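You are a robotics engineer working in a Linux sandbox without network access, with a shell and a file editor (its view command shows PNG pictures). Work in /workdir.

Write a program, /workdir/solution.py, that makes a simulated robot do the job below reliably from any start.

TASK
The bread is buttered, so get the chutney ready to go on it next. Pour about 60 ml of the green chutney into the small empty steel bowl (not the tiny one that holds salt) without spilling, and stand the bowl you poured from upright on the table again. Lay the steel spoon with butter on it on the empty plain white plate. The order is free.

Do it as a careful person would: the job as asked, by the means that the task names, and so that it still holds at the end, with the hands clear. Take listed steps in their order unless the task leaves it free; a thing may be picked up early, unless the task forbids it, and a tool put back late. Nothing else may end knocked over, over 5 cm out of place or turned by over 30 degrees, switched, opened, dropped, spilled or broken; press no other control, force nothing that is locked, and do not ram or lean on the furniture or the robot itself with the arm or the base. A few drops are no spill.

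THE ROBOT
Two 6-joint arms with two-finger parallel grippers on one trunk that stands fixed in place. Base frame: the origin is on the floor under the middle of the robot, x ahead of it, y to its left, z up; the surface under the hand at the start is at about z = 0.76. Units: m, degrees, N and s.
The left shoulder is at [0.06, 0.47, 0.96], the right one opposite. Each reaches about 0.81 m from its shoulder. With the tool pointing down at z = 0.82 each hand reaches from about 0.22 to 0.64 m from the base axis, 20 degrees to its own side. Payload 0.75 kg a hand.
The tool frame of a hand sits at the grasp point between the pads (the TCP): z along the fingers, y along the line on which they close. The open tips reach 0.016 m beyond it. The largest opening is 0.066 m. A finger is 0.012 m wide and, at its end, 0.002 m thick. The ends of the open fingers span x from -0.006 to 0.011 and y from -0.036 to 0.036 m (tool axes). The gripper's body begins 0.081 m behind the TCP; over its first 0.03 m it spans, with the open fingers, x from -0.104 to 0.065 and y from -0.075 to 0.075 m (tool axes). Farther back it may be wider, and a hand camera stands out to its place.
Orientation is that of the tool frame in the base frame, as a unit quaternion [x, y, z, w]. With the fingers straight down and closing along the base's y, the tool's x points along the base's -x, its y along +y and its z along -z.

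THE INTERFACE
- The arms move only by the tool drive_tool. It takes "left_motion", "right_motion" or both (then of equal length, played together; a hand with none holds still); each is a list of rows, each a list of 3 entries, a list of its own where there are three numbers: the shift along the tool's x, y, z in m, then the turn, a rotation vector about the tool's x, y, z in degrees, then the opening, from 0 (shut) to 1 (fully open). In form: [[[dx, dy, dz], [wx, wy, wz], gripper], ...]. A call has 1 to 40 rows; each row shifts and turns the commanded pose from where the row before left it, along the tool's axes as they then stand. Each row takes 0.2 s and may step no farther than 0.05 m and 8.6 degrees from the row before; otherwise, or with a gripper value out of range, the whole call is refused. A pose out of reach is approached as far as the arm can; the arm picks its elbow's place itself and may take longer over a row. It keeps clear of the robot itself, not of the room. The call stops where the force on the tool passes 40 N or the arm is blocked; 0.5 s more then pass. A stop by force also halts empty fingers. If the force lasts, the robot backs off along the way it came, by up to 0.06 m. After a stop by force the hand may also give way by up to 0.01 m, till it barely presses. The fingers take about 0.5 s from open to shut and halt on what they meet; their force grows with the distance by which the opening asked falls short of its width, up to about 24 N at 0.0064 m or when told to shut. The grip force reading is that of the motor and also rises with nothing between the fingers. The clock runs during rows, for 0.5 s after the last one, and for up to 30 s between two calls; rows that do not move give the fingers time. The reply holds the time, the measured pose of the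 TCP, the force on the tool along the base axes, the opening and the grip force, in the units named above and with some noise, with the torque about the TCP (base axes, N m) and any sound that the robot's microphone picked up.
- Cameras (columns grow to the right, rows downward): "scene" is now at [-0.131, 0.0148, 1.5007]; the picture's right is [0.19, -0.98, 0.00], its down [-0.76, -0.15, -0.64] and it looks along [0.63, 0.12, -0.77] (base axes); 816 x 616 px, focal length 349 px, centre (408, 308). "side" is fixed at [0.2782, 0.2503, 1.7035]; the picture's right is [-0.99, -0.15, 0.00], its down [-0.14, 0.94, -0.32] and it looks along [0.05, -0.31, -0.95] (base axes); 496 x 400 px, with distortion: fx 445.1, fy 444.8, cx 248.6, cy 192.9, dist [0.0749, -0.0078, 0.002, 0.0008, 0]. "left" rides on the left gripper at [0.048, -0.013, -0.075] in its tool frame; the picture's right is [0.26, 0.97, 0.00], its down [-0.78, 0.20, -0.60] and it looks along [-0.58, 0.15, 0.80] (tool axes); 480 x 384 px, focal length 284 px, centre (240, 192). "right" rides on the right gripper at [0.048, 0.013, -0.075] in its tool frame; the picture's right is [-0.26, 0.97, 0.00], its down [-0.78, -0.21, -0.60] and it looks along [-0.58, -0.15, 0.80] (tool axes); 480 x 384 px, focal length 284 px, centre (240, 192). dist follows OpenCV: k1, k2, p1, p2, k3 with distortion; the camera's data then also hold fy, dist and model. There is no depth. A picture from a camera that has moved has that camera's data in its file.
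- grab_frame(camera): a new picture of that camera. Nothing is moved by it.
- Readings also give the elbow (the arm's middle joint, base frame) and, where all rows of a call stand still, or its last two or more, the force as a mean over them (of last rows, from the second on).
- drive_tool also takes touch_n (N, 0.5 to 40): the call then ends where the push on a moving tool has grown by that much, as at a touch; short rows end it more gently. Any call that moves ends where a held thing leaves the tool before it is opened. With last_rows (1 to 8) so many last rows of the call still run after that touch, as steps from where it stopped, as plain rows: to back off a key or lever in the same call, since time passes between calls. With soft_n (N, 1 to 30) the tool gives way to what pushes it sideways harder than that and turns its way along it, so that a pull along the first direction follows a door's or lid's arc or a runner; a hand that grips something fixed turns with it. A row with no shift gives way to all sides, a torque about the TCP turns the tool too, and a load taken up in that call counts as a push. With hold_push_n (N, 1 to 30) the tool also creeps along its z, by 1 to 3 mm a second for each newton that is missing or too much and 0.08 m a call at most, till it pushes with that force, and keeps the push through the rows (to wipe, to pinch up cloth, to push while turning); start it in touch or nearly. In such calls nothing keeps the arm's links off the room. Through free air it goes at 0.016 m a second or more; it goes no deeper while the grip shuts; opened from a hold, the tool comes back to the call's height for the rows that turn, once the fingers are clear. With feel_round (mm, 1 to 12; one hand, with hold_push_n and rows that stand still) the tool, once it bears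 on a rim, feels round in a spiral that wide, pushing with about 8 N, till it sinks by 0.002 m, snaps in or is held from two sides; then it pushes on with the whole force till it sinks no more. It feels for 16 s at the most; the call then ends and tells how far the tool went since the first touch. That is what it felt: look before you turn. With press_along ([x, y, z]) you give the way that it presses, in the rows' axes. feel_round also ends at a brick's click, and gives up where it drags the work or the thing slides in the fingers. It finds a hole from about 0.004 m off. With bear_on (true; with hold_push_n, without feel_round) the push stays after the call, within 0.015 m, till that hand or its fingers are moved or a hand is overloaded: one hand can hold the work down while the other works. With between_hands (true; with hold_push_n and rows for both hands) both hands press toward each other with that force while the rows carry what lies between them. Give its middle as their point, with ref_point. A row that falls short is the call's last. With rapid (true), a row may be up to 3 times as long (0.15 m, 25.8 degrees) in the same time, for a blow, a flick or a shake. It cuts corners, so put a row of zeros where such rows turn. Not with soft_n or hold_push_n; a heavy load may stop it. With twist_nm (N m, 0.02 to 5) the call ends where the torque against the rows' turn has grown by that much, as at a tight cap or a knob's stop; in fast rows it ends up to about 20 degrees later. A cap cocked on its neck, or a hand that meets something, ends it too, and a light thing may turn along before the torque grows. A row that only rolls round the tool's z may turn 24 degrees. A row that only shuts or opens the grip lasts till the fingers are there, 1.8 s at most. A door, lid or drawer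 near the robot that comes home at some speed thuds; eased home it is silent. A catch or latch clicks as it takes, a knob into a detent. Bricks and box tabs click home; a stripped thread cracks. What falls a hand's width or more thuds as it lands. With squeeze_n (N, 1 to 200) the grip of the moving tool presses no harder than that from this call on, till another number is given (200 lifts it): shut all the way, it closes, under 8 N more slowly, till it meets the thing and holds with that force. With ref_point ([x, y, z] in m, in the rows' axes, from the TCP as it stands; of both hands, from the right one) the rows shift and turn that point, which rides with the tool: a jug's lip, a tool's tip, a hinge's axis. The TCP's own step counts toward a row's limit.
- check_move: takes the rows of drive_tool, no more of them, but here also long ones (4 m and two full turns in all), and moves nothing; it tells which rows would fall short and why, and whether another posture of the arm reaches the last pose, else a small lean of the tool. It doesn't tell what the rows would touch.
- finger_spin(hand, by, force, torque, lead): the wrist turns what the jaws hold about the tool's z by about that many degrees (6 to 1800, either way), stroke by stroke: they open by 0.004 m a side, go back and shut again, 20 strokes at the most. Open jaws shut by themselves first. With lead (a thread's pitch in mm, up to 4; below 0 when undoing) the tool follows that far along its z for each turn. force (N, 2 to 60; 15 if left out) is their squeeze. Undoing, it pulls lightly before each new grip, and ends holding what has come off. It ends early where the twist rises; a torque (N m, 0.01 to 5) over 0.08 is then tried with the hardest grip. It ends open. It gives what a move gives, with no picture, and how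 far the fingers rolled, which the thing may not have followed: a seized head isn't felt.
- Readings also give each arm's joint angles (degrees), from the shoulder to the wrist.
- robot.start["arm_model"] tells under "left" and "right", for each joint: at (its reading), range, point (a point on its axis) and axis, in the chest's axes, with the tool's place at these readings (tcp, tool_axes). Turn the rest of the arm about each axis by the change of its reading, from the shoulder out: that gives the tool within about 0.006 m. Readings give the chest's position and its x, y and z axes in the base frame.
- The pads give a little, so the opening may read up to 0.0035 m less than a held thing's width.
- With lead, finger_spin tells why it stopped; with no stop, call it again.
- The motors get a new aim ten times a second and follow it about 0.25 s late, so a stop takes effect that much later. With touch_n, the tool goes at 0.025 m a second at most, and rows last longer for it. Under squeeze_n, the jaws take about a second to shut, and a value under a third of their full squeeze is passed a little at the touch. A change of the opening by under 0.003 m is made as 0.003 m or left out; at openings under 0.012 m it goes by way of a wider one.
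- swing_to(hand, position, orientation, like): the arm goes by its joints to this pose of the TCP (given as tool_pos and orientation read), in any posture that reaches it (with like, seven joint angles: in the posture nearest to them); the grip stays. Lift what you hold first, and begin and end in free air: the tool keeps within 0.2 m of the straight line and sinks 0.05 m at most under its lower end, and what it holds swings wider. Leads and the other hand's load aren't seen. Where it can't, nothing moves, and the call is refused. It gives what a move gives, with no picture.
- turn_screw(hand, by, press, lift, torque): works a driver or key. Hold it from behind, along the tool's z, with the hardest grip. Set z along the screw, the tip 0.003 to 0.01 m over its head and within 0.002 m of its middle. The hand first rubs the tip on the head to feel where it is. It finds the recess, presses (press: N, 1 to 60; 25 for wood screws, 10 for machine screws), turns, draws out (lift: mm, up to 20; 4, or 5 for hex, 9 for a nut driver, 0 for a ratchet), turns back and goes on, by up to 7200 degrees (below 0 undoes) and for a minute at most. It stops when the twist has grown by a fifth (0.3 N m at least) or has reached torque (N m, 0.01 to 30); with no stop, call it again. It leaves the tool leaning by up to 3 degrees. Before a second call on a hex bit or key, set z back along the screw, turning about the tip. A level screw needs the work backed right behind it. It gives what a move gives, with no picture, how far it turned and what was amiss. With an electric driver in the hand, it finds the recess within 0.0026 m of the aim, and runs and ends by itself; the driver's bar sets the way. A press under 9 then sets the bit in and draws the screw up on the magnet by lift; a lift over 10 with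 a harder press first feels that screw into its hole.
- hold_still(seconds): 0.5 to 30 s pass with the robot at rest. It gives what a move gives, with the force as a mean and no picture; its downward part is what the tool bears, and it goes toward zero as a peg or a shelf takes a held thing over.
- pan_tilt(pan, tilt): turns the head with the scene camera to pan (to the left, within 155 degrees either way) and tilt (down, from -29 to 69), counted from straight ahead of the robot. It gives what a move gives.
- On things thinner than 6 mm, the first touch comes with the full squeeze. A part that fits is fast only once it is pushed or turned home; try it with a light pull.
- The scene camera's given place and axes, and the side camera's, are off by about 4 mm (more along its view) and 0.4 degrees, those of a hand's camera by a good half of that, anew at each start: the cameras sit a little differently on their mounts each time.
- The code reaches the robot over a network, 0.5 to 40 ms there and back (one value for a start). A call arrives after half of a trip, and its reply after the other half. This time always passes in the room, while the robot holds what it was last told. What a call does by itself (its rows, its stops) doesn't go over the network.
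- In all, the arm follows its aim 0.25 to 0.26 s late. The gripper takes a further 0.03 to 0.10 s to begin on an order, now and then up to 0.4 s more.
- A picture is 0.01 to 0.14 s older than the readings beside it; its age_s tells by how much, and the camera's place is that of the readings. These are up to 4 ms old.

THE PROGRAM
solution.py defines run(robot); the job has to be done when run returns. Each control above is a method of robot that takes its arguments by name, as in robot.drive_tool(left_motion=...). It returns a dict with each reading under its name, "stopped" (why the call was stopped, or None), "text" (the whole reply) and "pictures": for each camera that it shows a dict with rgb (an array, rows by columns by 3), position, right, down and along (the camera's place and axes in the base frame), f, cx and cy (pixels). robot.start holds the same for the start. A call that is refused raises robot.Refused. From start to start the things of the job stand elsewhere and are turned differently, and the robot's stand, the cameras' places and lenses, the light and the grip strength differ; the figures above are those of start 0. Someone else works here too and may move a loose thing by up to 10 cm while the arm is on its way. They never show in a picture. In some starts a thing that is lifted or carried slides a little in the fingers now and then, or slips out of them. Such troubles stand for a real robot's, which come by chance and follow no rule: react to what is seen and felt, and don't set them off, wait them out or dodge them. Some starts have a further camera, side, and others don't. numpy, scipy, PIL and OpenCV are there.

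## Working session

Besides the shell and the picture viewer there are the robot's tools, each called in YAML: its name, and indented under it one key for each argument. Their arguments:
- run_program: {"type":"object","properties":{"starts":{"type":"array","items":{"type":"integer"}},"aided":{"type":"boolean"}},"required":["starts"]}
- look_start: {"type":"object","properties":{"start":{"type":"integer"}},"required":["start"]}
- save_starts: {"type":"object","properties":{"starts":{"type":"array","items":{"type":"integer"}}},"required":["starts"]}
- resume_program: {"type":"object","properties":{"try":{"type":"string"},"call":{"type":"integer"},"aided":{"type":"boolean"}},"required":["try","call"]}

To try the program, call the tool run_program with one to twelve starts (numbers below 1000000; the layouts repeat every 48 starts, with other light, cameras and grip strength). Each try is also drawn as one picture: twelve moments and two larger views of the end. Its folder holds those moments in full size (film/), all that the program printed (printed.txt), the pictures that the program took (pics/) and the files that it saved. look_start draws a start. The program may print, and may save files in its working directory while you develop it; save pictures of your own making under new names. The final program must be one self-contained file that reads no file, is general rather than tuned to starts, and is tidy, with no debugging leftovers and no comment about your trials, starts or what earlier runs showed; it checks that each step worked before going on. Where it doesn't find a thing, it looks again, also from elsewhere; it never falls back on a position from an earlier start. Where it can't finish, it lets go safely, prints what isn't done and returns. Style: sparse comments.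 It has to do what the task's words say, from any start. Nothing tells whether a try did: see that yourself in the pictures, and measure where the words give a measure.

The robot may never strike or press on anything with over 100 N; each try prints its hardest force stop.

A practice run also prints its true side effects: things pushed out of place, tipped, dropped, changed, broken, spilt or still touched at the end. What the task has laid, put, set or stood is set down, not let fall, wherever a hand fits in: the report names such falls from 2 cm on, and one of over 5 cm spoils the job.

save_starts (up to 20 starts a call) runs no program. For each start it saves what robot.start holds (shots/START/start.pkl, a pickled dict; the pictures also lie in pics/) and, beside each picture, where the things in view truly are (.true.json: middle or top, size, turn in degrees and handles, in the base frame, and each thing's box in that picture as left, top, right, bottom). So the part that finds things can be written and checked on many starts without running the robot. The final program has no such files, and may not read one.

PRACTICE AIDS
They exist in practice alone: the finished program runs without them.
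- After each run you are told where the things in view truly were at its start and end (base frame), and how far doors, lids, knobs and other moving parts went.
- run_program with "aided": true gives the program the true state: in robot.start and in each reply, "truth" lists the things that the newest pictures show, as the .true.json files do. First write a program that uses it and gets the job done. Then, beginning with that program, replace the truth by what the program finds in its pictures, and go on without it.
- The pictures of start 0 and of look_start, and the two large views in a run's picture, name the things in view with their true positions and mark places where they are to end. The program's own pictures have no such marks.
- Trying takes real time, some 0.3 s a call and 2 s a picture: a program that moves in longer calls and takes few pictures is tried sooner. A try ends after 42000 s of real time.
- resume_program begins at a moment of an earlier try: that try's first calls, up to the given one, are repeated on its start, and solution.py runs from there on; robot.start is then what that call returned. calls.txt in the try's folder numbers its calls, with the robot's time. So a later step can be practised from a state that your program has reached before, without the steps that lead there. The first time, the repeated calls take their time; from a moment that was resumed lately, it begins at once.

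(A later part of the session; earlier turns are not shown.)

run_program:
  starts: [23,28,30,22,31,16,18,24,49,74,62,77]
  aided: true

```text
start 23: the program ran to its end; ended at 335 s after 186 calls; force stops 0; side effects: none; picture: runs/027_start23/film.png
truly, at the start (base frame, m): steel bowl of green chutney middle [0.484, -0.147, 0.782], turned -104.0 degrees; small steel dip bowl middle [0.555, 0.096, 0.778], turned -72.0 degrees; plank table top [0.47, -0.05, 0.76], turned -90.0 degrees; steel butter spoon middle [0.303, -0.181, 0.766], turned 77.0 degrees; side plate middle [0.36, 0.215, 0.77], turned -90.0 degrees; butter-smeared bread slice middle [0.312, 0.017, 0.786]; bread slice middle [0.298, 0.012, 0.773]; speckled side plate middle [0.296, 0.009, 0.769], turned -90.0 degrees; tomato slice middle [0.358, 0.393, 0.774], turned -15.0 degrees; tomato slice middle [0.364, 0.402, 0.767], turned -7.0 degrees; tomato slice middle [0.295, 0.41, 0.767], turned 33.0 degrees; tomato ketchup bottle flip lid middle [0.675, -0.3, 0.96], turned to -0.0 degrees (shut 0.0, open 150.0); steel plate of salad slices middle [0.34, 0.455, 0.769], turned -90.0 degrees; tomato slice middle [0.325, 0.463, 0.768], turned 171.0 degrees; block of soft butter middle [0.635, 0.311, 0.777]; tiny steel salt bowl middle [0.652, -0.205, 0.774], turned -90.0 degrees
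truly, at the end (base frame, m): steel bowl of green chutney middle [0.498, -0.026, 0.782], turned -98.0 degrees; small steel dip bowl middle [0.555, 0.096, 0.778], turned -72.0 degrees; plank table top [0.47, -0.05, 0.76], turned -90.0 degrees; steel butter spoon middle [0.364, 0.183, 0.777], turned 67.0 degrees; side plate middle [0.36, 0.215, 0.77], turned -90.0 degrees; tomato slice middle [0.325, 0.463, 0.768], turned 171.0 degrees; cucumber slice middle [0.358, 0.504, 0.771], turned 170.0 degrees; cucumber slice middle [0.316, 0.516, 0.767], turned 151.0 degrees; steel plate of salad slices middle [0.34, 0.455, 0.769], turned -90.0 degrees; tomato slice middle [0.295, 0.41, 0.767], turned 33.0 degrees; tomato slice middle [0.358, 0.393, 0.774], turned -15.0 degrees; cucumber slice middle [0.364, 0.513, 0.766], turned -95.0 degrees; tomato slice middle [0.364, 0.402, 0.767], turned -7.0 degrees; cucumber slice middle [0.399, 0.478, 0.766], turned 156.0 degrees; lunch box lid middle [0.53, -0.473, 0.827], turned to -0.0 degrees (shut 0.0, open 105.0); boiled potato slice middle [0.366, 0.648, 0.768], turned 171.0 degrees
truly, parts that move: tomato ketchup bottle flip lid turns from 0 (shut) to 150 (open) degrees: -0 at the start, -0 to -0 on the way, -0 at the end; lunch box lid turns from 0 (shut) to 105 (open) degrees: -0 at the start, -0 to -0 on the way, -0 at the end; sandwich press lid turns from 0 (shut) to 100 (open) degrees: -0 at the start, -0 to -0 on the way, -0 at the end; dial turns from 0 (shut) to 355 (open) degrees: 0 at the start, 0 to 0 on the way, 0 at the end

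start 28: the program ran to its end; ended at 214 s after 119 calls; force stops 0; side effects: none; picture: runs/027_start28/film.png
truly, at the start (base frame, m): steel bowl of green chutney middle [0.557, -0.272, 0.782], turned -66.0 degrees; small steel dip bowl middle [0.592, 0.035, 0.778], turned -101.0 degrees; plank table top [0.52, -0.05, 0.76], turned -90.0 degrees; steel butter spoon middle [0.353, -0.181, 0.766], turned 77.0 degrees; side plate middle [0.41, 0.215, 0.77], turned -90.0 degrees; butter-smeared bread slice middle [0.362, 0.017, 0.786]; bread slice middle [0.348, 0.012, 0.773]; speckled side plate middle [0.346, 0.009, 0.769], turned -90.0 degrees; tomato ketchup bottle flip lid middle [0.725, -0.3, 0.96], turned to -0.0 degrees (shut 0.0, open 150.0); tomato slice middle [0.408, 0.393, 0.774], turned -15.0 degrees; tiny steel salt bowl middle [0.702, -0.205, 0.774], turned -90.0 degrees; tomato ketchup bottle middle [0.725, -0.3, 0.858], turned -98.0 degrees; lunch box lid middle [0.58, -0.473, 0.827], turned to -0.0 degrees (shut 0.0, open 105.0); tomato slice middle [0.345, 0.41, 0.767], turned 33.0 degrees; tomato slice middle [0.414, 0.402, 0.767], turned -7.0 degrees; lunch box middle [0.58, -0.47, 0.782], turned -2.0 degrees
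truly, at the end (base frame, m): steel bowl of green chutney middle [0.558, -0.271, 0.782], turned -65.0 degrees; small steel dip bowl middle [0.592, 0.035, 0.778], turned -101.0 degrees; plank table top [0.52, -0.05, 0.76], turned -90.0 degrees; steel butter spoon middle [0.391, 0.196, 0.777], turned 57.0 degrees; side plate middle [0.41, 0.215, 0.77], turned -90.0 degrees; tomato slice middle [0.345, 0.41, 0.767], turned 33.0 degrees; tomato slice middle [0.375, 0.463, 0.768], turned 171.0 degrees; cucumber slice middle [0.366, 0.516, 0.767], turned 151.0 degrees; steel plate of salad slices middle [0.39, 0.455, 0.769], turned -90.0 degrees; cucumber slice middle [0.408, 0.504, 0.771], turned 170.0 degrees; tomato slice middle [0.408, 0.393, 0.774], turned -15.0 degrees; cucumber slice middle [0.414, 0.513, 0.766], turned -95.0 degrees; tomato slice middle [0.414, 0.402, 0.767], turned -7.0 degrees; cucumber slice middle [0.449, 0.478, 0.766], turned 156.0 degrees; lunch box lid middle [0.58, -0.473, 0.827], turned to -0.0 degrees (shut 0.0, open 105.0); boiled potato slice middle [0.416, 0.648, 0.768], turned 171.0 degrees
truly, parts that move: tomato ketchup bottle flip lid turns from 0 (shut) to 150 (open) degrees: -0 at the start, -0 to -0 on the way, -0 at the end; lunch box lid turns from 0 (shut) to 105 (open) degrees: -0 at the start, -0 to -0 on the way, -0 at the end; sandwich press lid turns from 0 (shut) to 100 (open) degrees: -0 at the start, -0 to -0 on the way, -0 at the end; sandwich press switch turns from -7 (shut) to 7 (open) degrees: -7 at the start, -7 to -7 on the way, -7 at the end; dial turns from 0 (shut) to 355 (open) degrees: 0 at the start, 0 to 0 on the way, 0 at the end

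start 30: the program ran to its end; ended at 301 s after 151 calls; force stops 0; side effects: none; picture: runs/027_start30/film.png
truly, at the start (base frame, m): steel bowl of green chutney middle [0.553, -0.122, 0.782], turned 159.0 degrees; small steel dip bowl middle [0.6, 0.085, 0.778], turned -95.0 degrees; plank table top [0.52, 0.0, 0.76], turned -90.0 degrees; steel butter spoon middle [0.353, -0.131, 0.766], turned 77.0 degrees; side plate middle [0.41, 0.265, 0.77], turned -90.0 degrees; butter-smeared bread slice middle [0.362, 0.067, 0.786]; bread slice middle [0.348, 0.062, 0.773]; speckled side plate middle [0.346, 0.06, 0.769], turned -90.0 degrees; tomato slice middle [0.408, 0.443, 0.774], turned -15.0 degrees; tomato slice middle [0.345, 0.46, 0.767], turned 33.0 degrees; tomato slice middle [0.414, 0.452, 0.767], turned -7.0 degrees
truly, at the end (base frame, m): steel bowl of green chutney middle [0.346, -0.115, 0.782], turned 166.0 degrees; small steel dip bowl middle [0.6, 0.085, 0.778], turned -95.0 degrees; plank table top [0.52, 0.0, 0.76], turned -90.0 degrees; steel butter spoon middle [0.417, 0.289, 0.777], turned -78.0 degrees; side plate middle [0.41, 0.265, 0.77], turned -90.0 degrees; tomato slice middle [0.345, 0.46, 0.767], turned 33.0 degrees; tomato slice middle [0.375, 0.513, 0.768], turned 171.0 degrees; tomato slice middle [0.408, 0.443, 0.774], turned -15.0 degrees; steel plate of salad slices middle [0.39, 0.505, 0.769], turned -90.0 degrees; tomato slice middle [0.414, 0.452, 0.767], turned -7.0 degrees; cucumber slice middle [0.366, 0.567, 0.767], turned 151.0 degrees; cucumber slice middle [0.408, 0.554, 0.771], turned 170.0 degrees; cucumber slice middle [0.414, 0.563, 0.766], turned -95.0 degrees; cucumber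 slice middle [0.449, 0.529, 0.766], turned 156.0 degrees; sandwich press lid middle [0.457, -0.695, 0.853], turned to -0.0 degrees (shut 0.0, open 100.0); lunch box lid middle [0.58, -0.423, 0.827], turned to -0.0 degrees (shut 0.0, open 105.0)
truly, parts that move: sandwich press lid turns from 0 (shut) to 100 (open) degrees: -0 at the start, -0 to -0 on the way, -0 at the end; lunch box lid turns from 0 (shut) to 105 (open) degrees: -0 at the start, -0 to -0 on the way, -0 at the end; sandwich press switch turns from -7 (shut) to 7 (open) degrees: -7 at the start, -7 to -7 on the way, -7 at the end; tomato ketchup bottle flip lid turns from 0 (shut) to 150 (open) degrees: -0 at the start, -0 to -0 on the way, -0 at the end; dial turns from 0 (shut) to 355 (open) degrees: 0 at the start, 0 to 0 on the way, 0 at the end

start 22: the program ran to its end; ended at 207 s after 116 calls; force stops 0; side effects: none; picture: runs/027_start22/film.png
truly, at the start (base frame, m): steel bowl of green chutney middle [0.535, -0.226, 0.782], turned -125.0 degrees; small steel dip bowl middle [0.504, 0.036, 0.778], turned 118.0 degrees; plank table top [0.52, 0.0, 0.76], turned -90.0 degrees; steel butter spoon middle [0.353, -0.131, 0.766], turned 77.0 degrees; side plate middle [0.402, 0.267, 0.77], turned -90.0 degrees; butter-smeared bread slice middle [0.362, 0.067, 0.786]; bread slice middle [0.348, 0.062, 0.773]; speckled side plate middle [0.346, 0.06, 0.769], turned -90.0 degrees; tomato slice middle [0.408, 0.443, 0.774], turned -15.0 degrees
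truly, at the end (base frame, m): steel bowl of green chutney middle [0.539, -0.225, 0.782], turned -125.0 degrees; small steel dip bowl middle [0.504, 0.036, 0.778], turned 117.0 degrees; plank table top [0.52, 0.0, 0.76], turned -90.0 degrees; steel butter spoon middle [0.396, 0.257, 0.779], turned -124.0 degrees; side plate middle [0.402, 0.267, 0.77], turned -90.0 degrees; tomato slice middle [0.345, 0.46, 0.767], turned 33.0 degrees; tomato slice middle [0.375, 0.513, 0.768], turned 171.0 degrees; tomato slice middle [0.408, 0.443, 0.774], turned -15.0 degrees; steel plate of salad slices middle [0.39, 0.505, 0.769], turned -90.0 degrees; cucumber slice middle [0.366, 0.567, 0.767], turned 151.0 degrees; tomato slice middle [0.414, 0.452, 0.767], turned -7.0 degrees; cucumber slice middle [0.408, 0.554, 0.771], turned 170.0 degrees; cucumber slice middle [0.414, 0.563, 0.766], turned -95.0 degrees; cucumber slice middle [0.449, 0.529, 0.766], turned 156.0 degrees; sandwich press lid middle [0.457, -0.695, 0.853], turned to -0.0 degrees (shut 0.0, open 100.0); lunch box lid middle [0.58, -0.423, 0.827], turned to -0.0 degrees (shut 0.0, open 105.0)
truly, parts that move: sandwich press lid turns from 0 (shut) to 100 (open) degrees: -0 at the start, -0 to -0 on the way, -0 at the end; lunch box lid turns from 0 (shut) to 105 (open) degrees: -0 at the start, -0 to -0 on the way, -0 at the end; tomato ketchup bottle flip lid turns from 0 (shut) to 150 (open) degrees: -0 at the start, -0 to -0 on the way, -0 at the end; dial turns from 0 (shut) to 355 (open) degrees: 0 at the start, 0 to 0 on the way, 0 at the end

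start 31: the program ran to its end; ended at 287 s after 161 calls; force stops 0; side effects: none; picture: runs/027_start31/film.png
truly, at the start (base frame, m): steel bowl of green chutney middle [0.422, -0.209, 0.782], turned 112.0 degrees; small steel dip bowl middle [0.538, 0.061, 0.778], turned 6.0 degrees; plank table top [0.47, 0.0, 0.76], turned -90.0 degrees; steel butter spoon middle [0.303, -0.131, 0.766], turned 77.0 degrees; side plate middle [0.36, 0.265, 0.77], turned -90.0 degrees; butter-smeared bread slice middle [0.312, 0.067, 0.786]; bread slice middle [0.298, 0.062, 0.773]; speckled side plate middle [0.297, 0.059, 0.769], turned -90.0 degrees; tomato ketchup bottle flip lid middle [0.675, -0.25, 0.96], turned to -0.0 degrees (shut 0.0, open 150.0); tomato slice middle [0.358, 0.443, 0.774], turned -15.0 degrees; tomato slice middle [0.364, 0.452, 0.767], turned -7.0 degrees; lunch box lid middle [0.53, -0.423, 0.827], turned to -0.0 degrees (shut 0.0, open 105.0); tomato slice middle [0.295, 0.46, 0.767], turned 33.0 degrees; tomato ketchup bottle middle [0.675, -0.25, 0.858], turned -98.0 degrees; lunch box middle [0.53, -0.42, 0.782], turned -2.0 degrees
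truly, at the end (base frame, m): steel bowl of green chutney middle [0.457, -0.069, 0.782], turned 114.0 degrees; small steel dip bowl middle [0.538, 0.061, 0.778], turned 6.0 degrees; plank table top [0.47, 0.0, 0.76], turned -90.0 degrees; steel butter spoon middle [0.364, 0.251, 0.779], turned -111.0 degrees; side plate middle [0.36, 0.265, 0.77], turned -90.0 degrees; tomato slice middle [0.358, 0.443, 0.774], turned -15.0 degrees; tomato slice middle [0.295, 0.46, 0.767], turned 33.0 degrees; tomato slice middle [0.325, 0.513, 0.768], turned 171.0 degrees; tomato slice middle [0.364, 0.452, 0.767], turned -7.0 degrees; steel plate of salad slices middle [0.34, 0.505, 0.769], turned -90.0 degrees; cucumber slice middle [0.358, 0.554, 0.771], turned 170.0 degrees; cucumber slice middle [0.317, 0.566, 0.767], turned 151.0 degrees; cucumber slice middle [0.364, 0.563, 0.766], turned -95.0 degrees; cucumber slice middle [0.399, 0.528, 0.766], turned 156.0 degrees; sandwich press lid middle [0.407, -0.695, 0.853], turned to -0.0 degrees (shut 0.0, open 100.0); lunch box lid middle [0.53, -0.423, 0.827], turned to -0.0 degrees (shut 0.0, open 105.0)
truly, parts that move: tomato ketchup bottle flip lid turns from 0 (shut) to 150 (open) degrees: -0 at the start, -0 to -0 on the way, -0 at the end; lunch box lid turns from 0 (shut) to 105 (open) degrees: -0 at the start, -0 to -0 on the way, -0 at the end; sandwich press lid turns from 0 (shut) to 100 (open) degrees: -0 at the start, -0 to -0 on the way, -0 at the end; dial turns from 0 (shut) to 355 (open) degrees: 0 at the start, 0 to 0 on the way, 0 at the end

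start 16: the program ran to its end; ended at 925 s after 521 calls; force stops 0; side effects: spilled 55 ml or g; something was spilt; picture: runs/027_start16/film.png
truly, at the start (base frame, m): steel bowl of green chutney middle [0.549, -0.244, 0.782], turned 87.0 degrees; small steel dip bowl middle [0.582, 0.004, 0.778], turned 141.0 degrees; plank table top [0.52, -0.1, 0.76], turned -90.0 degrees; steel butter spoon middle [0.353, -0.231, 0.766], turned 77.0 degrees; side plate middle [0.41, 0.165, 0.77], turned -90.0 degrees; butter-smeared bread slice middle [0.362, -0.033, 0.786]; bread slice middle [0.348, -0.038, 0.773]; speckled side plate middle [0.346, -0.04, 0.769], turned -90.0 degrees; tomato slice middle [0.408, 0.343, 0.774], turned -15.0 degrees; tomato slice middle [0.345, 0.36, 0.767], turned 33.0 degrees; tomato slice middle [0.414, 0.352, 0.767], turned -7.0 degrees; tomato ketchup bottle flip lid middle [0.725, -0.35, 0.96], turned to -0.0 degrees (shut 0.0, open 150.0); tiny steel salt bowl middle [0.702, -0.255, 0.774], turned -90.0 degrees; steel plate of salad slices middle [0.39, 0.405, 0.769], turned -90.0 degrees; tomato slice middle [0.375, 0.413, 0.768], turned 171.0 degrees; tomato ketchup bottle middle [0.725, -0.35, 0.858], turned -98.0 degrees
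truly, at the end (base frame, m): steel bowl of green chutney middle [0.615, -0.191, 0.782], turned 33.0 degrees; small steel dip bowl middle [0.582, 0.004, 0.778], turned 141.0 degrees; plank table top [0.52, -0.1, 0.76], turned -90.0 degrees; steel butter spoon middle [0.408, 0.148, 0.777], turned 59.0 degrees; side plate middle [0.41, 0.165, 0.77], turned -90.0 degrees; cucumber slice middle [0.366, 0.467, 0.767], turned 151.0 degrees; tomato slice middle [0.375, 0.413, 0.768], turned 171.0 degrees; cucumber slice middle [0.408, 0.454, 0.771], turned 170.0 degrees; cucumber slice middle [0.414, 0.463, 0.766], turned -95.0 degrees; steel plate of salad slices middle [0.39, 0.405, 0.769], turned -90.0 degrees; tomato slice middle [0.345, 0.36, 0.767], turned 33.0 degrees; tomato slice middle [0.408, 0.343, 0.774], turned -15.0 degrees; cucumber slice middle [0.449, 0.429, 0.766], turned 156.0 degrees; onion slice middle [0.333, 0.635, 0.766], turned 160.0 degrees; tomato slice middle [0.414, 0.352, 0.767], turned -7.0 degrees; boiled potato slice middle [0.416, 0.598, 0.768], turned 171.0 degrees
truly, parts that move: tomato ketchup bottle flip lid turns from 0 (shut) to 150 (open) degrees: -0 at the start, -0 to -0 on the way, -0 at the end; lunch box lid turns from 0 (shut) to 105 (open) degrees: -0 at the start, -0 to -0 on the way, -0 at the end; dial turns from 0 (shut) to 355 (open) degrees: 0 at the start, 0 to 0 on the way, 0 at the end

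start 18: the program ran to its end; ended at 243 s after 132 calls; force stops 0; side effects: none; picture: runs/027_start18/film.png
truly, at the start (base frame, m): steel bowl of green chutney middle [0.463, -0.152, 0.782], turned -172.0 degrees; small steel dip bowl middle [0.542, 0.125, 0.778], turned -82.0 degrees; plank table top [0.47, 0.0, 0.76], turned -90.0 degrees; steel butter spoon middle [0.303, -0.131, 0.766], turned 77.0 degrees; side plate middle [0.36, 0.265, 0.77], turned -90.0 degrees; butter-smeared bread slice middle [0.312, 0.067, 0.786]; bread slice middle [0.298, 0.062, 0.773]; speckled side plate middle [0.297, 0.059, 0.769], turned -90.0 degrees; tomato slice middle [0.358, 0.443, 0.774], turned -15.0 degrees; tomato ketchup bottle flip lid middle [0.675, -0.25, 0.96], turned to -0.0 degrees (shut 0.0, open 150.0); tomato slice middle [0.364, 0.452, 0.767], turned -7.0 degrees; tomato slice middle [0.295, 0.46, 0.767], turned 33.0 degrees; tomato ketchup bottle middle [0.675, -0.25, 0.858], turned -98.0 degrees; steel plate of salad slices middle [0.34, 0.505, 0.769], turned -90.0 degrees; lunch box lid middle [0.53, -0.423, 0.827], turned to -0.0 degrees (shut 0.0, open 105.0); tomato slice middle [0.325, 0.513, 0.768], turned 171.0 degrees
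truly, at the end (base frame, m): steel bowl of green chutney middle [0.499, 0.002, 0.782], turned -164.0 degrees; small steel dip bowl middle [0.542, 0.125, 0.778], turned -82.0 degrees; plank table top [0.47, 0.0, 0.76], turned -90.0 degrees; steel butter spoon middle [0.363, 0.257, 0.778], turned 70.0 degrees; side plate middle [0.36, 0.265, 0.77], turned -90.0 degrees; tomato slice middle [0.358, 0.443, 0.774], turned -15.0 degrees; tomato slice middle [0.295, 0.46, 0.767], turned 33.0 degrees; tomato slice middle [0.325, 0.513, 0.768], turned 171.0 degrees; tomato slice middle [0.364, 0.452, 0.767], turned -7.0 degrees; steel plate of salad slices middle [0.34, 0.505, 0.769], turned -90.0 degrees; cucumber slice middle [0.358, 0.554, 0.771], turned 170.0 degrees; cucumber slice middle [0.317, 0.566, 0.767], turned 151.0 degrees; sandwich press lid middle [0.407, -0.695, 0.853], turned to -0.0 degrees (shut 0.0, open 100.0); cucumber slice middle [0.364, 0.563, 0.766], turned -95.0 degrees; cucumber slice middle [0.399, 0.528, 0.766], turned 156.0 degrees; lunch box lid middle [0.53, -0.423, 0.827], turned to -0.0 degrees (shut 0.0, open 105.0)
truly, parts that move: tomato ketchup bottle flip lid turns from 0 (shut) to 150 (open) degrees: -0 at the start, -0 to -0 on the way, -0 at the end; lunch box lid turns from 0 (shut) to 105 (open) degrees: -0 at the start, -0 to -0 on the way, -0 at the end; sandwich press lid turns from 0 (shut) to 100 (open) degrees: -0 at the start, -0 to -0 on the way, -0 at the end; dial turns from 0 (shut) to 355 (open) degrees: 0 at the start, 0 to 0 on the way, 0 at the end

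start 24: the program ran to its end; ended at 273 s after 168 calls; force stops 0; side effects: none; picture: runs/027_start24/film.png
truly, at the start (base frame, m): steel bowl of green chutney middle [0.496, -0.204, 0.782], turned -61.0 degrees; small steel dip bowl middle [0.591, 0.005, 0.778], turned 18.0 degrees; plank table top [0.47, -0.05, 0.76], turned -90.0 degrees; steel butter spoon middle [0.303, -0.181, 0.766], turned 77.0 degrees; side plate middle [0.36, 0.215, 0.77], turned -90.0 degrees; butter-smeared bread slice middle [0.312, 0.017, 0.786]; bread slice middle [0.298, 0.012, 0.773]; speckled side plate middle [0.296, 0.009, 0.769], turned -90.0 degrees; tomato ketchup bottle flip lid middle [0.675, -0.3, 0.96], turned to -0.0 degrees (shut 0.0, open 150.0); lunch box lid middle [0.53, -0.473, 0.827], turned to -0.0 degrees (shut 0.0, open 105.0); tomato ketchup bottle middle [0.675, -0.3, 0.858], turned -98.0 degrees; tiny steel salt bowl middle [0.652, -0.205, 0.774], turned -90.0 degrees; lunch box middle [0.53, -0.47, 0.782], turned -2.0 degrees; tomato slice middle [0.358, 0.393, 0.774], turned -15.0 degrees
truly, at the end (base frame, m): steel bowl of green chutney middle [0.498, -0.2, 0.782], turned -66.0 degrees; small steel dip bowl middle [0.591, 0.005, 0.778], turned 18.0 degrees; plank table top [0.47, -0.05, 0.76], turned -90.0 degrees; steel butter spoon middle [0.335, 0.192, 0.777], turned 74.0 degrees; side plate middle [0.36, 0.215, 0.77], turned -90.0 degrees; tomato slice middle [0.325, 0.463, 0.768], turned 171.0 degrees; cucumber slice middle [0.358, 0.504, 0.771], turned 170.0 degrees; cucumber slice middle [0.316, 0.516, 0.767], turned 151.0 degrees; tomato slice middle [0.295, 0.41, 0.767], turned 33.0 degrees; steel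 plate of salad slices middle [0.34, 0.455, 0.769], turned -90.0 degrees; tomato slice middle [0.358, 0.393, 0.774], turned -15.0 degrees; cucumber slice middle [0.364, 0.513, 0.766], turned -95.0 degrees; tomato slice middle [0.364, 0.402, 0.767], turned -7.0 degrees; cucumber slice middle [0.399, 0.478, 0.766], turned 156.0 degrees; lunch box lid middle [0.53, -0.473, 0.827], turned to -0.0 degrees (shut 0.0, open 105.0); boiled potato slice middle [0.366, 0.648, 0.768], turned 171.0 degrees
truly, parts that move: tomato ketchup bottle flip lid turns from 0 (shut) to 150 (open) degrees: -0 at the start, -0 to -0 on the way, -0 at the end; lunch box lid turns from 0 (shut) to 105 (open) degrees: -0 at the start, -0 to -0 on the way, -0 at the end; sandwich press lid turns from 0 (shut) to 100 (open) degrees: -0 at the start, -0 to -0 on the way, -0 at the end; dial turns from 0 (shut) to 355 (open) degrees: 0 at the start, 0 to 0 on the way, 0 at the end

start 49: the program ran to its end; ended at 312 s after 193 calls; force stops 0; side effects: none; picture: runs/027_start49/film.png
truly, at the start (base frame, m): steel bowl of green chutney middle [0.464, -0.169, 0.782], turned -2.0 degrees; small steel dip bowl middle [0.605, 0.033, 0.778], turned 0.0 degrees; plank table top [0.47, -0.05, 0.76], turned -90.0 degrees; steel butter spoon middle [0.303, -0.181, 0.766], turned 77.0 degrees; side plate middle [0.36, 0.215, 0.77], turned -90.0 degrees; butter-smeared bread slice middle [0.312, 0.017, 0.786]; bread slice middle [0.298, 0.012, 0.773]; speckled side plate middle [0.296, 0.01, 0.769], turned -90.0 degrees; tomato slice middle [0.358, 0.393, 0.774], turned -15.0 degrees; tomato slice middle [0.364, 0.402, 0.767], turned -7.0 degrees; tomato slice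 middle [0.295, 0.41, 0.767], turned 33.0 degrees; block of soft butter middle [0.635, 0.311, 0.777]; steel plate of salad slices middle [0.34, 0.455, 0.769], turned -90.0 degrees; steel butter dish middle [0.635, 0.31, 0.767], turned -90.0 degrees; tomato slice middle [0.325, 0.463, 0.768], turned 171.0 degrees; cucumber slice middle [0.399, 0.479, 0.766], turned 156.0 degrees
truly, at the end (base frame, m): steel bowl of green chutney middle [0.494, 0.02, 0.782], turned 6.0 degrees; small steel dip bowl middle [0.605, 0.033, 0.778], turned 0.0 degrees; plank table top [0.47, -0.05, 0.76], turned -90.0 degrees; steel butter spoon middle [0.35, 0.194, 0.777], turned 73.0 degrees; side plate middle [0.36, 0.214, 0.77], turned -90.0 degrees; tomato slice middle [0.325, 0.463, 0.768], turned 171.0 degrees; cucumber slice middle [0.358, 0.504, 0.771], turned 170.0 degrees; cucumber slice middle [0.316, 0.517, 0.767], turned 151.0 degrees; tomato slice middle [0.295, 0.41, 0.767], turned 33.0 degrees; steel plate of salad slices middle [0.34, 0.455, 0.769], turned -90.0 degrees; tomato slice middle [0.358, 0.393, 0.774], turned -15.0 degrees; cucumber slice middle [0.364, 0.513, 0.766], turned -95.0 degrees; tomato slice middle [0.364, 0.402, 0.767], turned -7.0 degrees; cucumber slice middle [0.399, 0.479, 0.766], turned 156.0 degrees; lunch box lid middle [0.53, -0.473, 0.827], turned to -0.0 degrees (shut 0.0, open 105.0); boiled potato slice middle [0.366, 0.648, 0.768], turned 171.0 degrees
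truly, parts that move: lunch box lid turns from 0 (shut) to 105 (open) degrees: -0 at the start, -0 to -0 on the way, -0 at the end; sandwich press lid turns from 0 (shut) to 100 (open) degrees: -0 at the start, -0 to -0 on the way, -0 at the end; tomato ketchup bottle flip lid turns from 0 (shut) to 150 (open) degrees: -0 at the start, -0 to -0 on the way, -0 at the end; dial turns from 0 (shut) to 355 (open) degrees: 0 at the start, 0 to 0 on the way, 0 at the end

start 74: the program ran to its end; ended at 191 s after 107 calls; force stops 0; side effects: none; picture: runs/027_start74/film.png
truly, at the start (base frame, m): steel bowl of green chutney middle [0.461, -0.076, 0.782], turned 86.0 degrees; small steel dip bowl middle [0.559, 0.059, 0.778], turned -116.0 degrees; plank table top [0.47, -0.05, 0.76], turned -90.0 degrees; steel butter spoon middle [0.303, -0.181, 0.766], turned 77.0 degrees; side plate middle [0.36, 0.215, 0.77], turned -90.0 degrees; butter-smeared bread slice middle [0.312, 0.017, 0.786]; bread slice middle [0.298, 0.012, 0.773]; speckled side plate middle [0.296, 0.01, 0.769], turned -90.0 degrees; tomato slice middle [0.358, 0.393, 0.774], turned -15.0 degrees; tomato slice middle [0.364, 0.402, 0.767], turned -7.0 degrees; tomato slice middle [0.295, 0.41, 0.767], turned 33.0 degrees; steel plate of salad slices middle [0.34, 0.455, 0.769], turned -90.0 degrees; tomato slice middle [0.325, 0.463, 0.768], turned 171.0 degrees; cucumber slice middle [0.399, 0.479, 0.766], turned 156.0 degrees; block of soft butter middle [0.635, 0.311, 0.777]; steel butter dish middle [0.635, 0.31, 0.767], turned -90.0 degrees
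truly, at the end (base frame, m): steel bowl of green chutney middle [0.468, -0.082, 0.782], turned 85.0 degrees; small steel dip bowl middle [0.559, 0.059, 0.778], turned -115.0 degrees; plank table top [0.47, -0.05, 0.76], turned -90.0 degrees; steel butter spoon middle [0.341, 0.182, 0.777], turned 74.0 degrees; side plate middle [0.358, 0.213, 0.77], turned -90.0 degrees; tomato slice middle [0.325, 0.463, 0.768], turned 171.0 degrees; cucumber slice middle [0.358, 0.504, 0.771], turned 170.0 degrees; cucumber slice middle [0.316, 0.517, 0.767], turned 151.0 degrees; tomato slice middle [0.295, 0.41, 0.767], turned 33.0 degrees; steel plate of salad slices middle [0.34, 0.455, 0.769], turned -90.0 degrees; tomato slice middle [0.358, 0.393, 0.774], turned -15.0 degrees; cucumber slice middle [0.364, 0.513, 0.766], turned -95.0 degrees; tomato slice middle [0.364, 0.402, 0.767], turned -7.0 degrees; cucumber slice middle [0.399, 0.479, 0.766], turned 156.0 degrees; lunch box lid middle [0.53, -0.473, 0.827], turned to -0.0 degrees (shut 0.0, open 105.0); sandwich press lid middle [0.407, -0.745, 0.853], turned to -0.0 degrees (shut 0.0, open 100.0)
truly, parts that move: lunch box lid turns from 0 (shut) to 105 (open) degrees: -0 at the start, -0 to -0 on the way, -0 at the end; sandwich press lid turns from 0 (shut) to 100 (open) degrees: -0 at the start, -0 to -0 on the way, -0 at the end; sandwich press switch turns from -7 (shut) to 7 (open) degrees: -7 at the start, -7 to -7 on the way, -7 at the end; tomato ketchup bottle flip lid turns from 0 (shut) to 150 (open) degrees: -0 at the start, -0 to -0 on the way, -0 at the end; dial turns from 0 (shut) to 355 (open) degrees: 0 at the start, 0 to 0 on the way, 0 at the end

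start 62: the program ran to its end; ended at 359 s after 214 calls; force stops 0; side effects: none; picture: runs/027_start62/film.png
truly, at the start (base frame, m): steel bowl of green chutney middle [0.495, -0.28, 0.782], turned 64.0 degrees; small steel dip bowl middle [0.615, 0.105, 0.778], turned -63.0 degrees; plank table top [0.52, -0.05, 0.76], turned -90.0 degrees; steel butter spoon middle [0.353, -0.181, 0.766], turned 77.0 degrees; side plate middle [0.381, 0.217, 0.77], turned -92.0 degrees; butter-smeared bread slice middle [0.362, 0.017, 0.786]; bread slice middle [0.348, 0.012, 0.773]; speckled side plate middle [0.346, 0.009, 0.769], turned -90.0 degrees; tomato ketchup bottle flip lid middle [0.725, -0.3, 0.96], turned to -0.0 degrees (shut 0.0, open 150.0); tomato slice middle [0.408, 0.393, 0.774], turned -15.0 degrees; tomato slice middle [0.345, 0.41, 0.767], turned 33.0 degrees; tomato slice middle [0.414, 0.402, 0.767], turned -7.0 degrees; lunch box lid middle [0.58, -0.473, 0.827], turned to -0.0 degrees (shut 0.0, open 105.0); tiny steel salt bowl middle [0.702, -0.205, 0.774], turned -90.0 degrees; tomato ketchup bottle middle [0.725, -0.3, 0.858], turned -98.0 degrees; lunch box middle [0.58, -0.47, 0.782], turned -2.0 degrees
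truly, at the end (base frame, m): steel bowl of green chutney middle [0.529, -0.007, 0.782], turned 85.0 degrees; small steel dip bowl middle [0.615, 0.105, 0.778], turned -63.0 degrees; plank table top [0.52, -0.05, 0.76], turned -90.0 degrees; steel butter spoon middle [0.365, 0.178, 0.777], turned 70.0 degrees; side plate middle [0.381, 0.215, 0.77], turned -92.0 degrees; tomato slice middle [0.375, 0.463, 0.768], turned 171.0 degrees; cucumber slice middle [0.366, 0.516, 0.767], turned 151.0 degrees; tomato slice middle [0.345, 0.41, 0.767], turned 33.0 degrees; cucumber slice middle [0.408, 0.504, 0.771], turned 170.0 degrees; steel plate of salad slices middle [0.39, 0.455, 0.769], turned -90.0 degrees; tomato slice middle [0.408, 0.393, 0.774], turned -15.0 degrees; cucumber slice middle [0.414, 0.513, 0.766], turned -95.0 degrees; tomato slice middle [0.414, 0.402, 0.767], turned -7.0 degrees; cucumber slice middle [0.449, 0.478, 0.766], turned 156.0 degrees; boiled potato slice middle [0.416, 0.648, 0.768], turned 171.0 degrees; onion slice middle [0.333, 0.685, 0.766], turned 160.0 degrees
truly, parts that move: tomato ketchup bottle flip lid turns from 0 (shut) to 150 (open) degrees: -0 at the start, -0 to -0 on the way, -0 at the end; lunch box lid turns from 0 (shut) to 105 (open) degrees: -0 at the start, -0 to -0 on the way, -0 at the end; dial turns from 0 (shut) to 355 (open) degrees: 0 at the start, 0 to 0 on the way, 0 at the end; sandwich press lid turns from 0 (shut) to 100 (open) degrees: -0 at the start, -0 to -0 on the way, -0 at the end

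start 77: the program ran to its end; ended at 245 s after 135 calls; force stops 0; side effects: none; picture: runs/027_start77/film.png
truly, at the start (base frame, m): steel bowl of green chutney middle [0.534, -0.177, 0.782], turned -27.0 degrees; small steel dip bowl middle [0.583, 0.014, 0.778], turned -154.0 degrees; plank table top [0.52, 0.0, 0.76], turned -90.0 degrees; steel butter spoon middle [0.353, -0.131, 0.766], turned 77.0 degrees; side plate middle [0.41, 0.265, 0.77], turned -90.0 degrees; butter-smeared bread slice middle [0.362, 0.067, 0.786]; bread slice middle [0.348, 0.062, 0.773]; speckled side plate middle [0.346, 0.06, 0.769], turned -90.0 degrees; tomato slice middle [0.408, 0.443, 0.774], turned -15.0 degrees; tomato slice middle [0.345, 0.46, 0.767], turned 33.0 degrees; tomato slice middle [0.414, 0.452, 0.767], turned -7.0 degrees; steel plate of salad slices middle [0.39, 0.505, 0.769], turned -90.0 degrees; tomato ketchup bottle flip lid middle [0.725, -0.25, 0.96], turned to -0.0 degrees (shut 0.0, open 150.0); tomato slice middle [0.375, 0.513, 0.768], turned 171.0 degrees
truly, at the end (base frame, m): steel bowl of green chutney middle [0.533, -0.169, 0.782], turned -36.0 degrees; small steel dip bowl middle [0.583, 0.014, 0.778], turned -154.0 degrees; plank table top [0.52, 0.0, 0.76], turned -90.0 degrees; steel butter spoon middle [0.396, 0.245, 0.777], turned 13.0 degrees; side plate middle [0.41, 0.265, 0.77], turned -90.0 degrees; tomato slice middle [0.345, 0.46, 0.767], turned 33.0 degrees; tomato slice middle [0.375, 0.513, 0.768], turned 171.0 degrees; tomato slice middle [0.408, 0.443, 0.774], turned -15.0 degrees; steel plate of salad slices middle [0.39, 0.505, 0.769], turned -90.0 degrees; cucumber slice middle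 [0.366, 0.567, 0.767], turned 151.0 degrees; tomato slice middle [0.414, 0.452, 0.767], turned -7.0 degrees; cucumber slice middle [0.408, 0.554, 0.771], turned 170.0 degrees; cucumber slice middle [0.414, 0.563, 0.766], turned -95.0 degrees; cucumber slice middle [0.449, 0.529, 0.766], turned 156.0 degrees; sandwich press lid middle [0.457, -0.695, 0.853], turned to -0.0 degrees (shut 0.0, open 100.0); lunch box lid middle [0.58, -0.423, 0.827], turned to -0.0 degrees (shut 0.0, open 105.0)
truly, parts that move: tomato ketchup bottle flip lid turns from 0 (shut) to 150 (open) degrees: -0 at the start, -0 to -0 on the way, -0 at the end; sandwich press lid turns from 0 (shut) to 100 (open) degrees: -0 at the start, -0 to -0 on the way, -0 at the end; lunch box lid turns from 0 (shut) to 105 (open) degrees: -0 at the start, -0 to -0 on the way, -0 at the end; dial turns from 0 (shut) to 355 (open) degrees: 0 at the start, 0 to 0 on the way, 0 at the end
```

```bash
cd /workdir; python tools/brief.py 027_start16; for s in 23 28 30 22 31 18 24 49 74 62 77; do echo $s $(grep -v "^ \|^LOOK\|^round\|^spoon\|^bowl\|^aside\|^chutney plan\|^travel" runs/027_start$s/log.txt | tr '\n' '|'); done
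```

```text
===== 027_start16
spoon plan right -2.8 grasp [-0.038 0 0.0081] [0.6428 0 -0.766 ] [-0.766 0 -0.6428] rest [0.41 0.1556 0.782 ] 60
the right arm was stopped: stopped in row 6 (right hand): the held thing left the tool; the commanded pose is now the measured one
spoon plan right -2.5 grasp [-0.038 0 0.0081] [0.6428 0 -0.766 ] [-0.766 0 -0.6428] rest [0.41 0.1556 0.782 ] 60
chutney plan right -8.4 dir 150 [-5.6 -0.8 -0.5 -1.4 60 96 ]
LOOK 0 tilt 0.0 w 0.009 model
LOOK 1 tilt 25 true tilt 70 lip [-60 23 -5] w 0.0026 held 0.44 off [-49.6 -23.1 -58.6] angle 47.0 tilt 71.3
LOOK 2 tilt 33 true tilt 77 lip [-73 12 -2] w 0.0024 held 0.57 off [-94 8.7 -59 ] angle 49.2 tilt 77.3
LOOK 3 tilt 33 true tilt 78 lip [-75 12 -6] w 0.0024 held 0.59 off [-96.5 -9.9 -52 ] angle 57.0 tilt 65.1
LOOK 4 tilt 33 true tilt 77 lip [-73 11 -3] w 0.0024 held 0.47 off [-63.6 -15.9 -50 ] angle 44.3 tilt 76.4
LOOK 5 tilt 33 true tilt 77 lip [-71 11 -5] w 0.0024 held 0.5 off [-64.8 -12.2 -49.3] angle 39.1 tilt 70.4
the lip of the chutney bowl could not be brought over the other bowl
chutney plan right -8.2 dir 150 [-5.9 -0.9 -0 -1.4 60 96 ]
LOOK 6 tilt 0.0 w 0.005 model
LOOK 7 tilt 25 true tilt 23 lip [-3 14 65] w 0.005 held 0.49 off [-5.5 -1.2 7.5] angle 2.5 tilt 22.1
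LOOK 8 tilt 33 true tilt 34 lip [-3 4 46] w 0.005 held 0.6 off [-8.1 2.5 -0.6] angle 1.5 tilt 34.1
LOOK 9 tilt 33 true tilt 33 lip [6 2 45] w 0.005 held 0.59 off [-2.7 0.1 -1.1] angle 0.7 tilt 33.6
LOOK 10 tilt 45 true tilt 45 lip [6 -3 43] w 0.005 held 0.54 off [0.1 -0.6 1.2] angle 0.1 tilt 44.9
  pour: 48:0#11[6,1,31]w0.005#25[1,1,21]#26[-2,3,16] 96:4 96:10 96:9 96:9 96:10 96:10 96:12 96:16 96:16 96:16 33:19#38[6,-0,53]
chutney plan right -8.0 dir 150 [-5.8 -0.9 -0 -1.4 60 96 ]
LOOK 39 tilt 0.0 w 0.004 model
LOOK 40 tilt 25 true tilt 24 lip [-1 14 65] w 0.004 held 0.43 off [-23.9 22.2 -2.8] angle 4.9 tilt 23.0
LOOK 41 tilt 33 true tilt 34 lip [18 -9 52] w 0.004 held 0.51 off [7.3 -17.4 1.6] angle 6.0 tilt 35.4
LOOK 42 tilt 33 true tilt 32 lip [11 0 46] w 0.004 held 0.49 off [-0.9 -1.2 2.2] angle 1.1 tilt 31.9
  pour: 48:19#43[9,-0,31]w0.004 51:19 54:11 57:7 60:9 63:17#48[4,-1,23] 66:14 69:14 72:10 75:12 78:17 81:11 84:19 87:11 90:17 93:17 96:17 96:17#60[0,1,16] 96:17 96:17 96:17 96:20 96:17 96:19 96:20 96:21 96:21 33:24#70[7,-4,57]
chutney plan right -8.4 dir 150 [-5.8 -1.2 -0 -1.4 60 96 ]
LOOK 71 tilt 0.0 w 0.005 model
LOOK 72 tilt 25 true tilt 25 lip [-1 14 66] w 0.0048 held 0.41 off [-22.6 18.6 -3.3] angle 2.1 tilt 26.6
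LOOK 73 tilt 33 true tilt 32 lip [17 -14 53] w 0.0048 held 0.47 off [9.7 -13.1 4.5] angle 0.8 tilt 32.2
LOOK 74 tilt 33 true tilt 32 lip [9 -1 44] w 0.0048 held 0.48 off [0.7 -1.9 0.4] angle 1.1 tilt 32.8
  pour: 48:23#75[5,2,31]w0.0048 51:21 54:21w0.0044 56:23 59:23#79[0,1,26] 62:23 65:21 68:21 71:21 74:20 76:21 79:21 82:21 85:21 88:20 91:20 94:21 96:21 96:21 96:23 96:20 96:21 96:20 96:21 96:21 96:21 33:23#101[4,-4,56]
chutney plan right -8.1 dir 135 [-5.9 -0.8 -0 -1.4 84 112 ]
LOOK 102 tilt 0.0 w 0.0052 model
LOOK 103 tilt 25 true tilt 24 lip [-1 14 63] w 0.0052 held 0.52 off [-12.4 7.3 -2 ] angle 6.1 tilt 25.4
LOOK 104 tilt 33 true tilt 33 lip [8 9 51] w 0.0052 held 0.49 off [7.4 -14.3 6.6] angle 4.9 tilt 34.0
LOOK 105 tilt 33 true tilt 32 lip [2 14 41] w 0.0052 held 0.55 off [-8 5.2 -5.3] angle 2.2 tilt 33.4
LOOK 106 tilt 33 true tilt 32 lip [5 5 51] w 0.0052 held 0.51 off [1.3 4.2 0.3] angle 7.5 tilt 31.6
LOOK 107 tilt 33 true tilt 35 lip [6 13 49] w 0.0052 held 0.49 off [-20.9 23.4 -14.9] angle 11.6 tilt 28.2
the lip of the chutney bowl could not be brought over the other bowl
chutney plan right -8.5 dir 150 [-6.2 -0.9 -0 -1.4 60 96 ]
LOOK 108 tilt 0.0 w 0.0044 model
LOOK 109 tilt 25 true tilt 29 lip [-3 12 61] w 0.0036 held 0.56 off [-40 -3.3 -55.5] angle 31.4 tilt 8.5
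LOOK 110 tilt 33 true tilt 36 lip [-7 0 52] w 0.0036 held 0.76 off [-7.5 98.4 -99 ] angle 32.5 tilt 0.4
LOOK 111 tilt 33 true tilt 37 lip [-9 -0 53] w 0.0036 held 0.44 off [-18.9 11.6 -0.6] angle 5.7 tilt 37.5
LOOK 112 tilt 33 true tilt 35 lip [9 -7 52] w 0.0036 held 0.44 off [0.6 3.1 -0.5] angle 4.5 tilt 35.7
LOOK 113 tilt 33 true tilt 31 lip [12 -4 52] w 0.0036 held 0.46 off [-3.1 2.3 -1.9] angle 1.8 tilt 32.1
the lip of the chutney bowl could not be brought over the other bowl
Not done: the chutney is not poured
23 Done: about 69 ml poured.|
28 Done: about 62 ml poured.|
30 Done: about 56 ml poured.|
22 Done: about 60 ml poured.|
31 Done: about 57 ml poured.|
18 Done: about 63 ml poured.|
24 Done: about 56 ml poured.|
49 Done: about 68 ml poured.|
74 Done: about 63 ml poured.|
62 Done: about 56 ml poured.|
77 Done: about 56 ml poured.|
```

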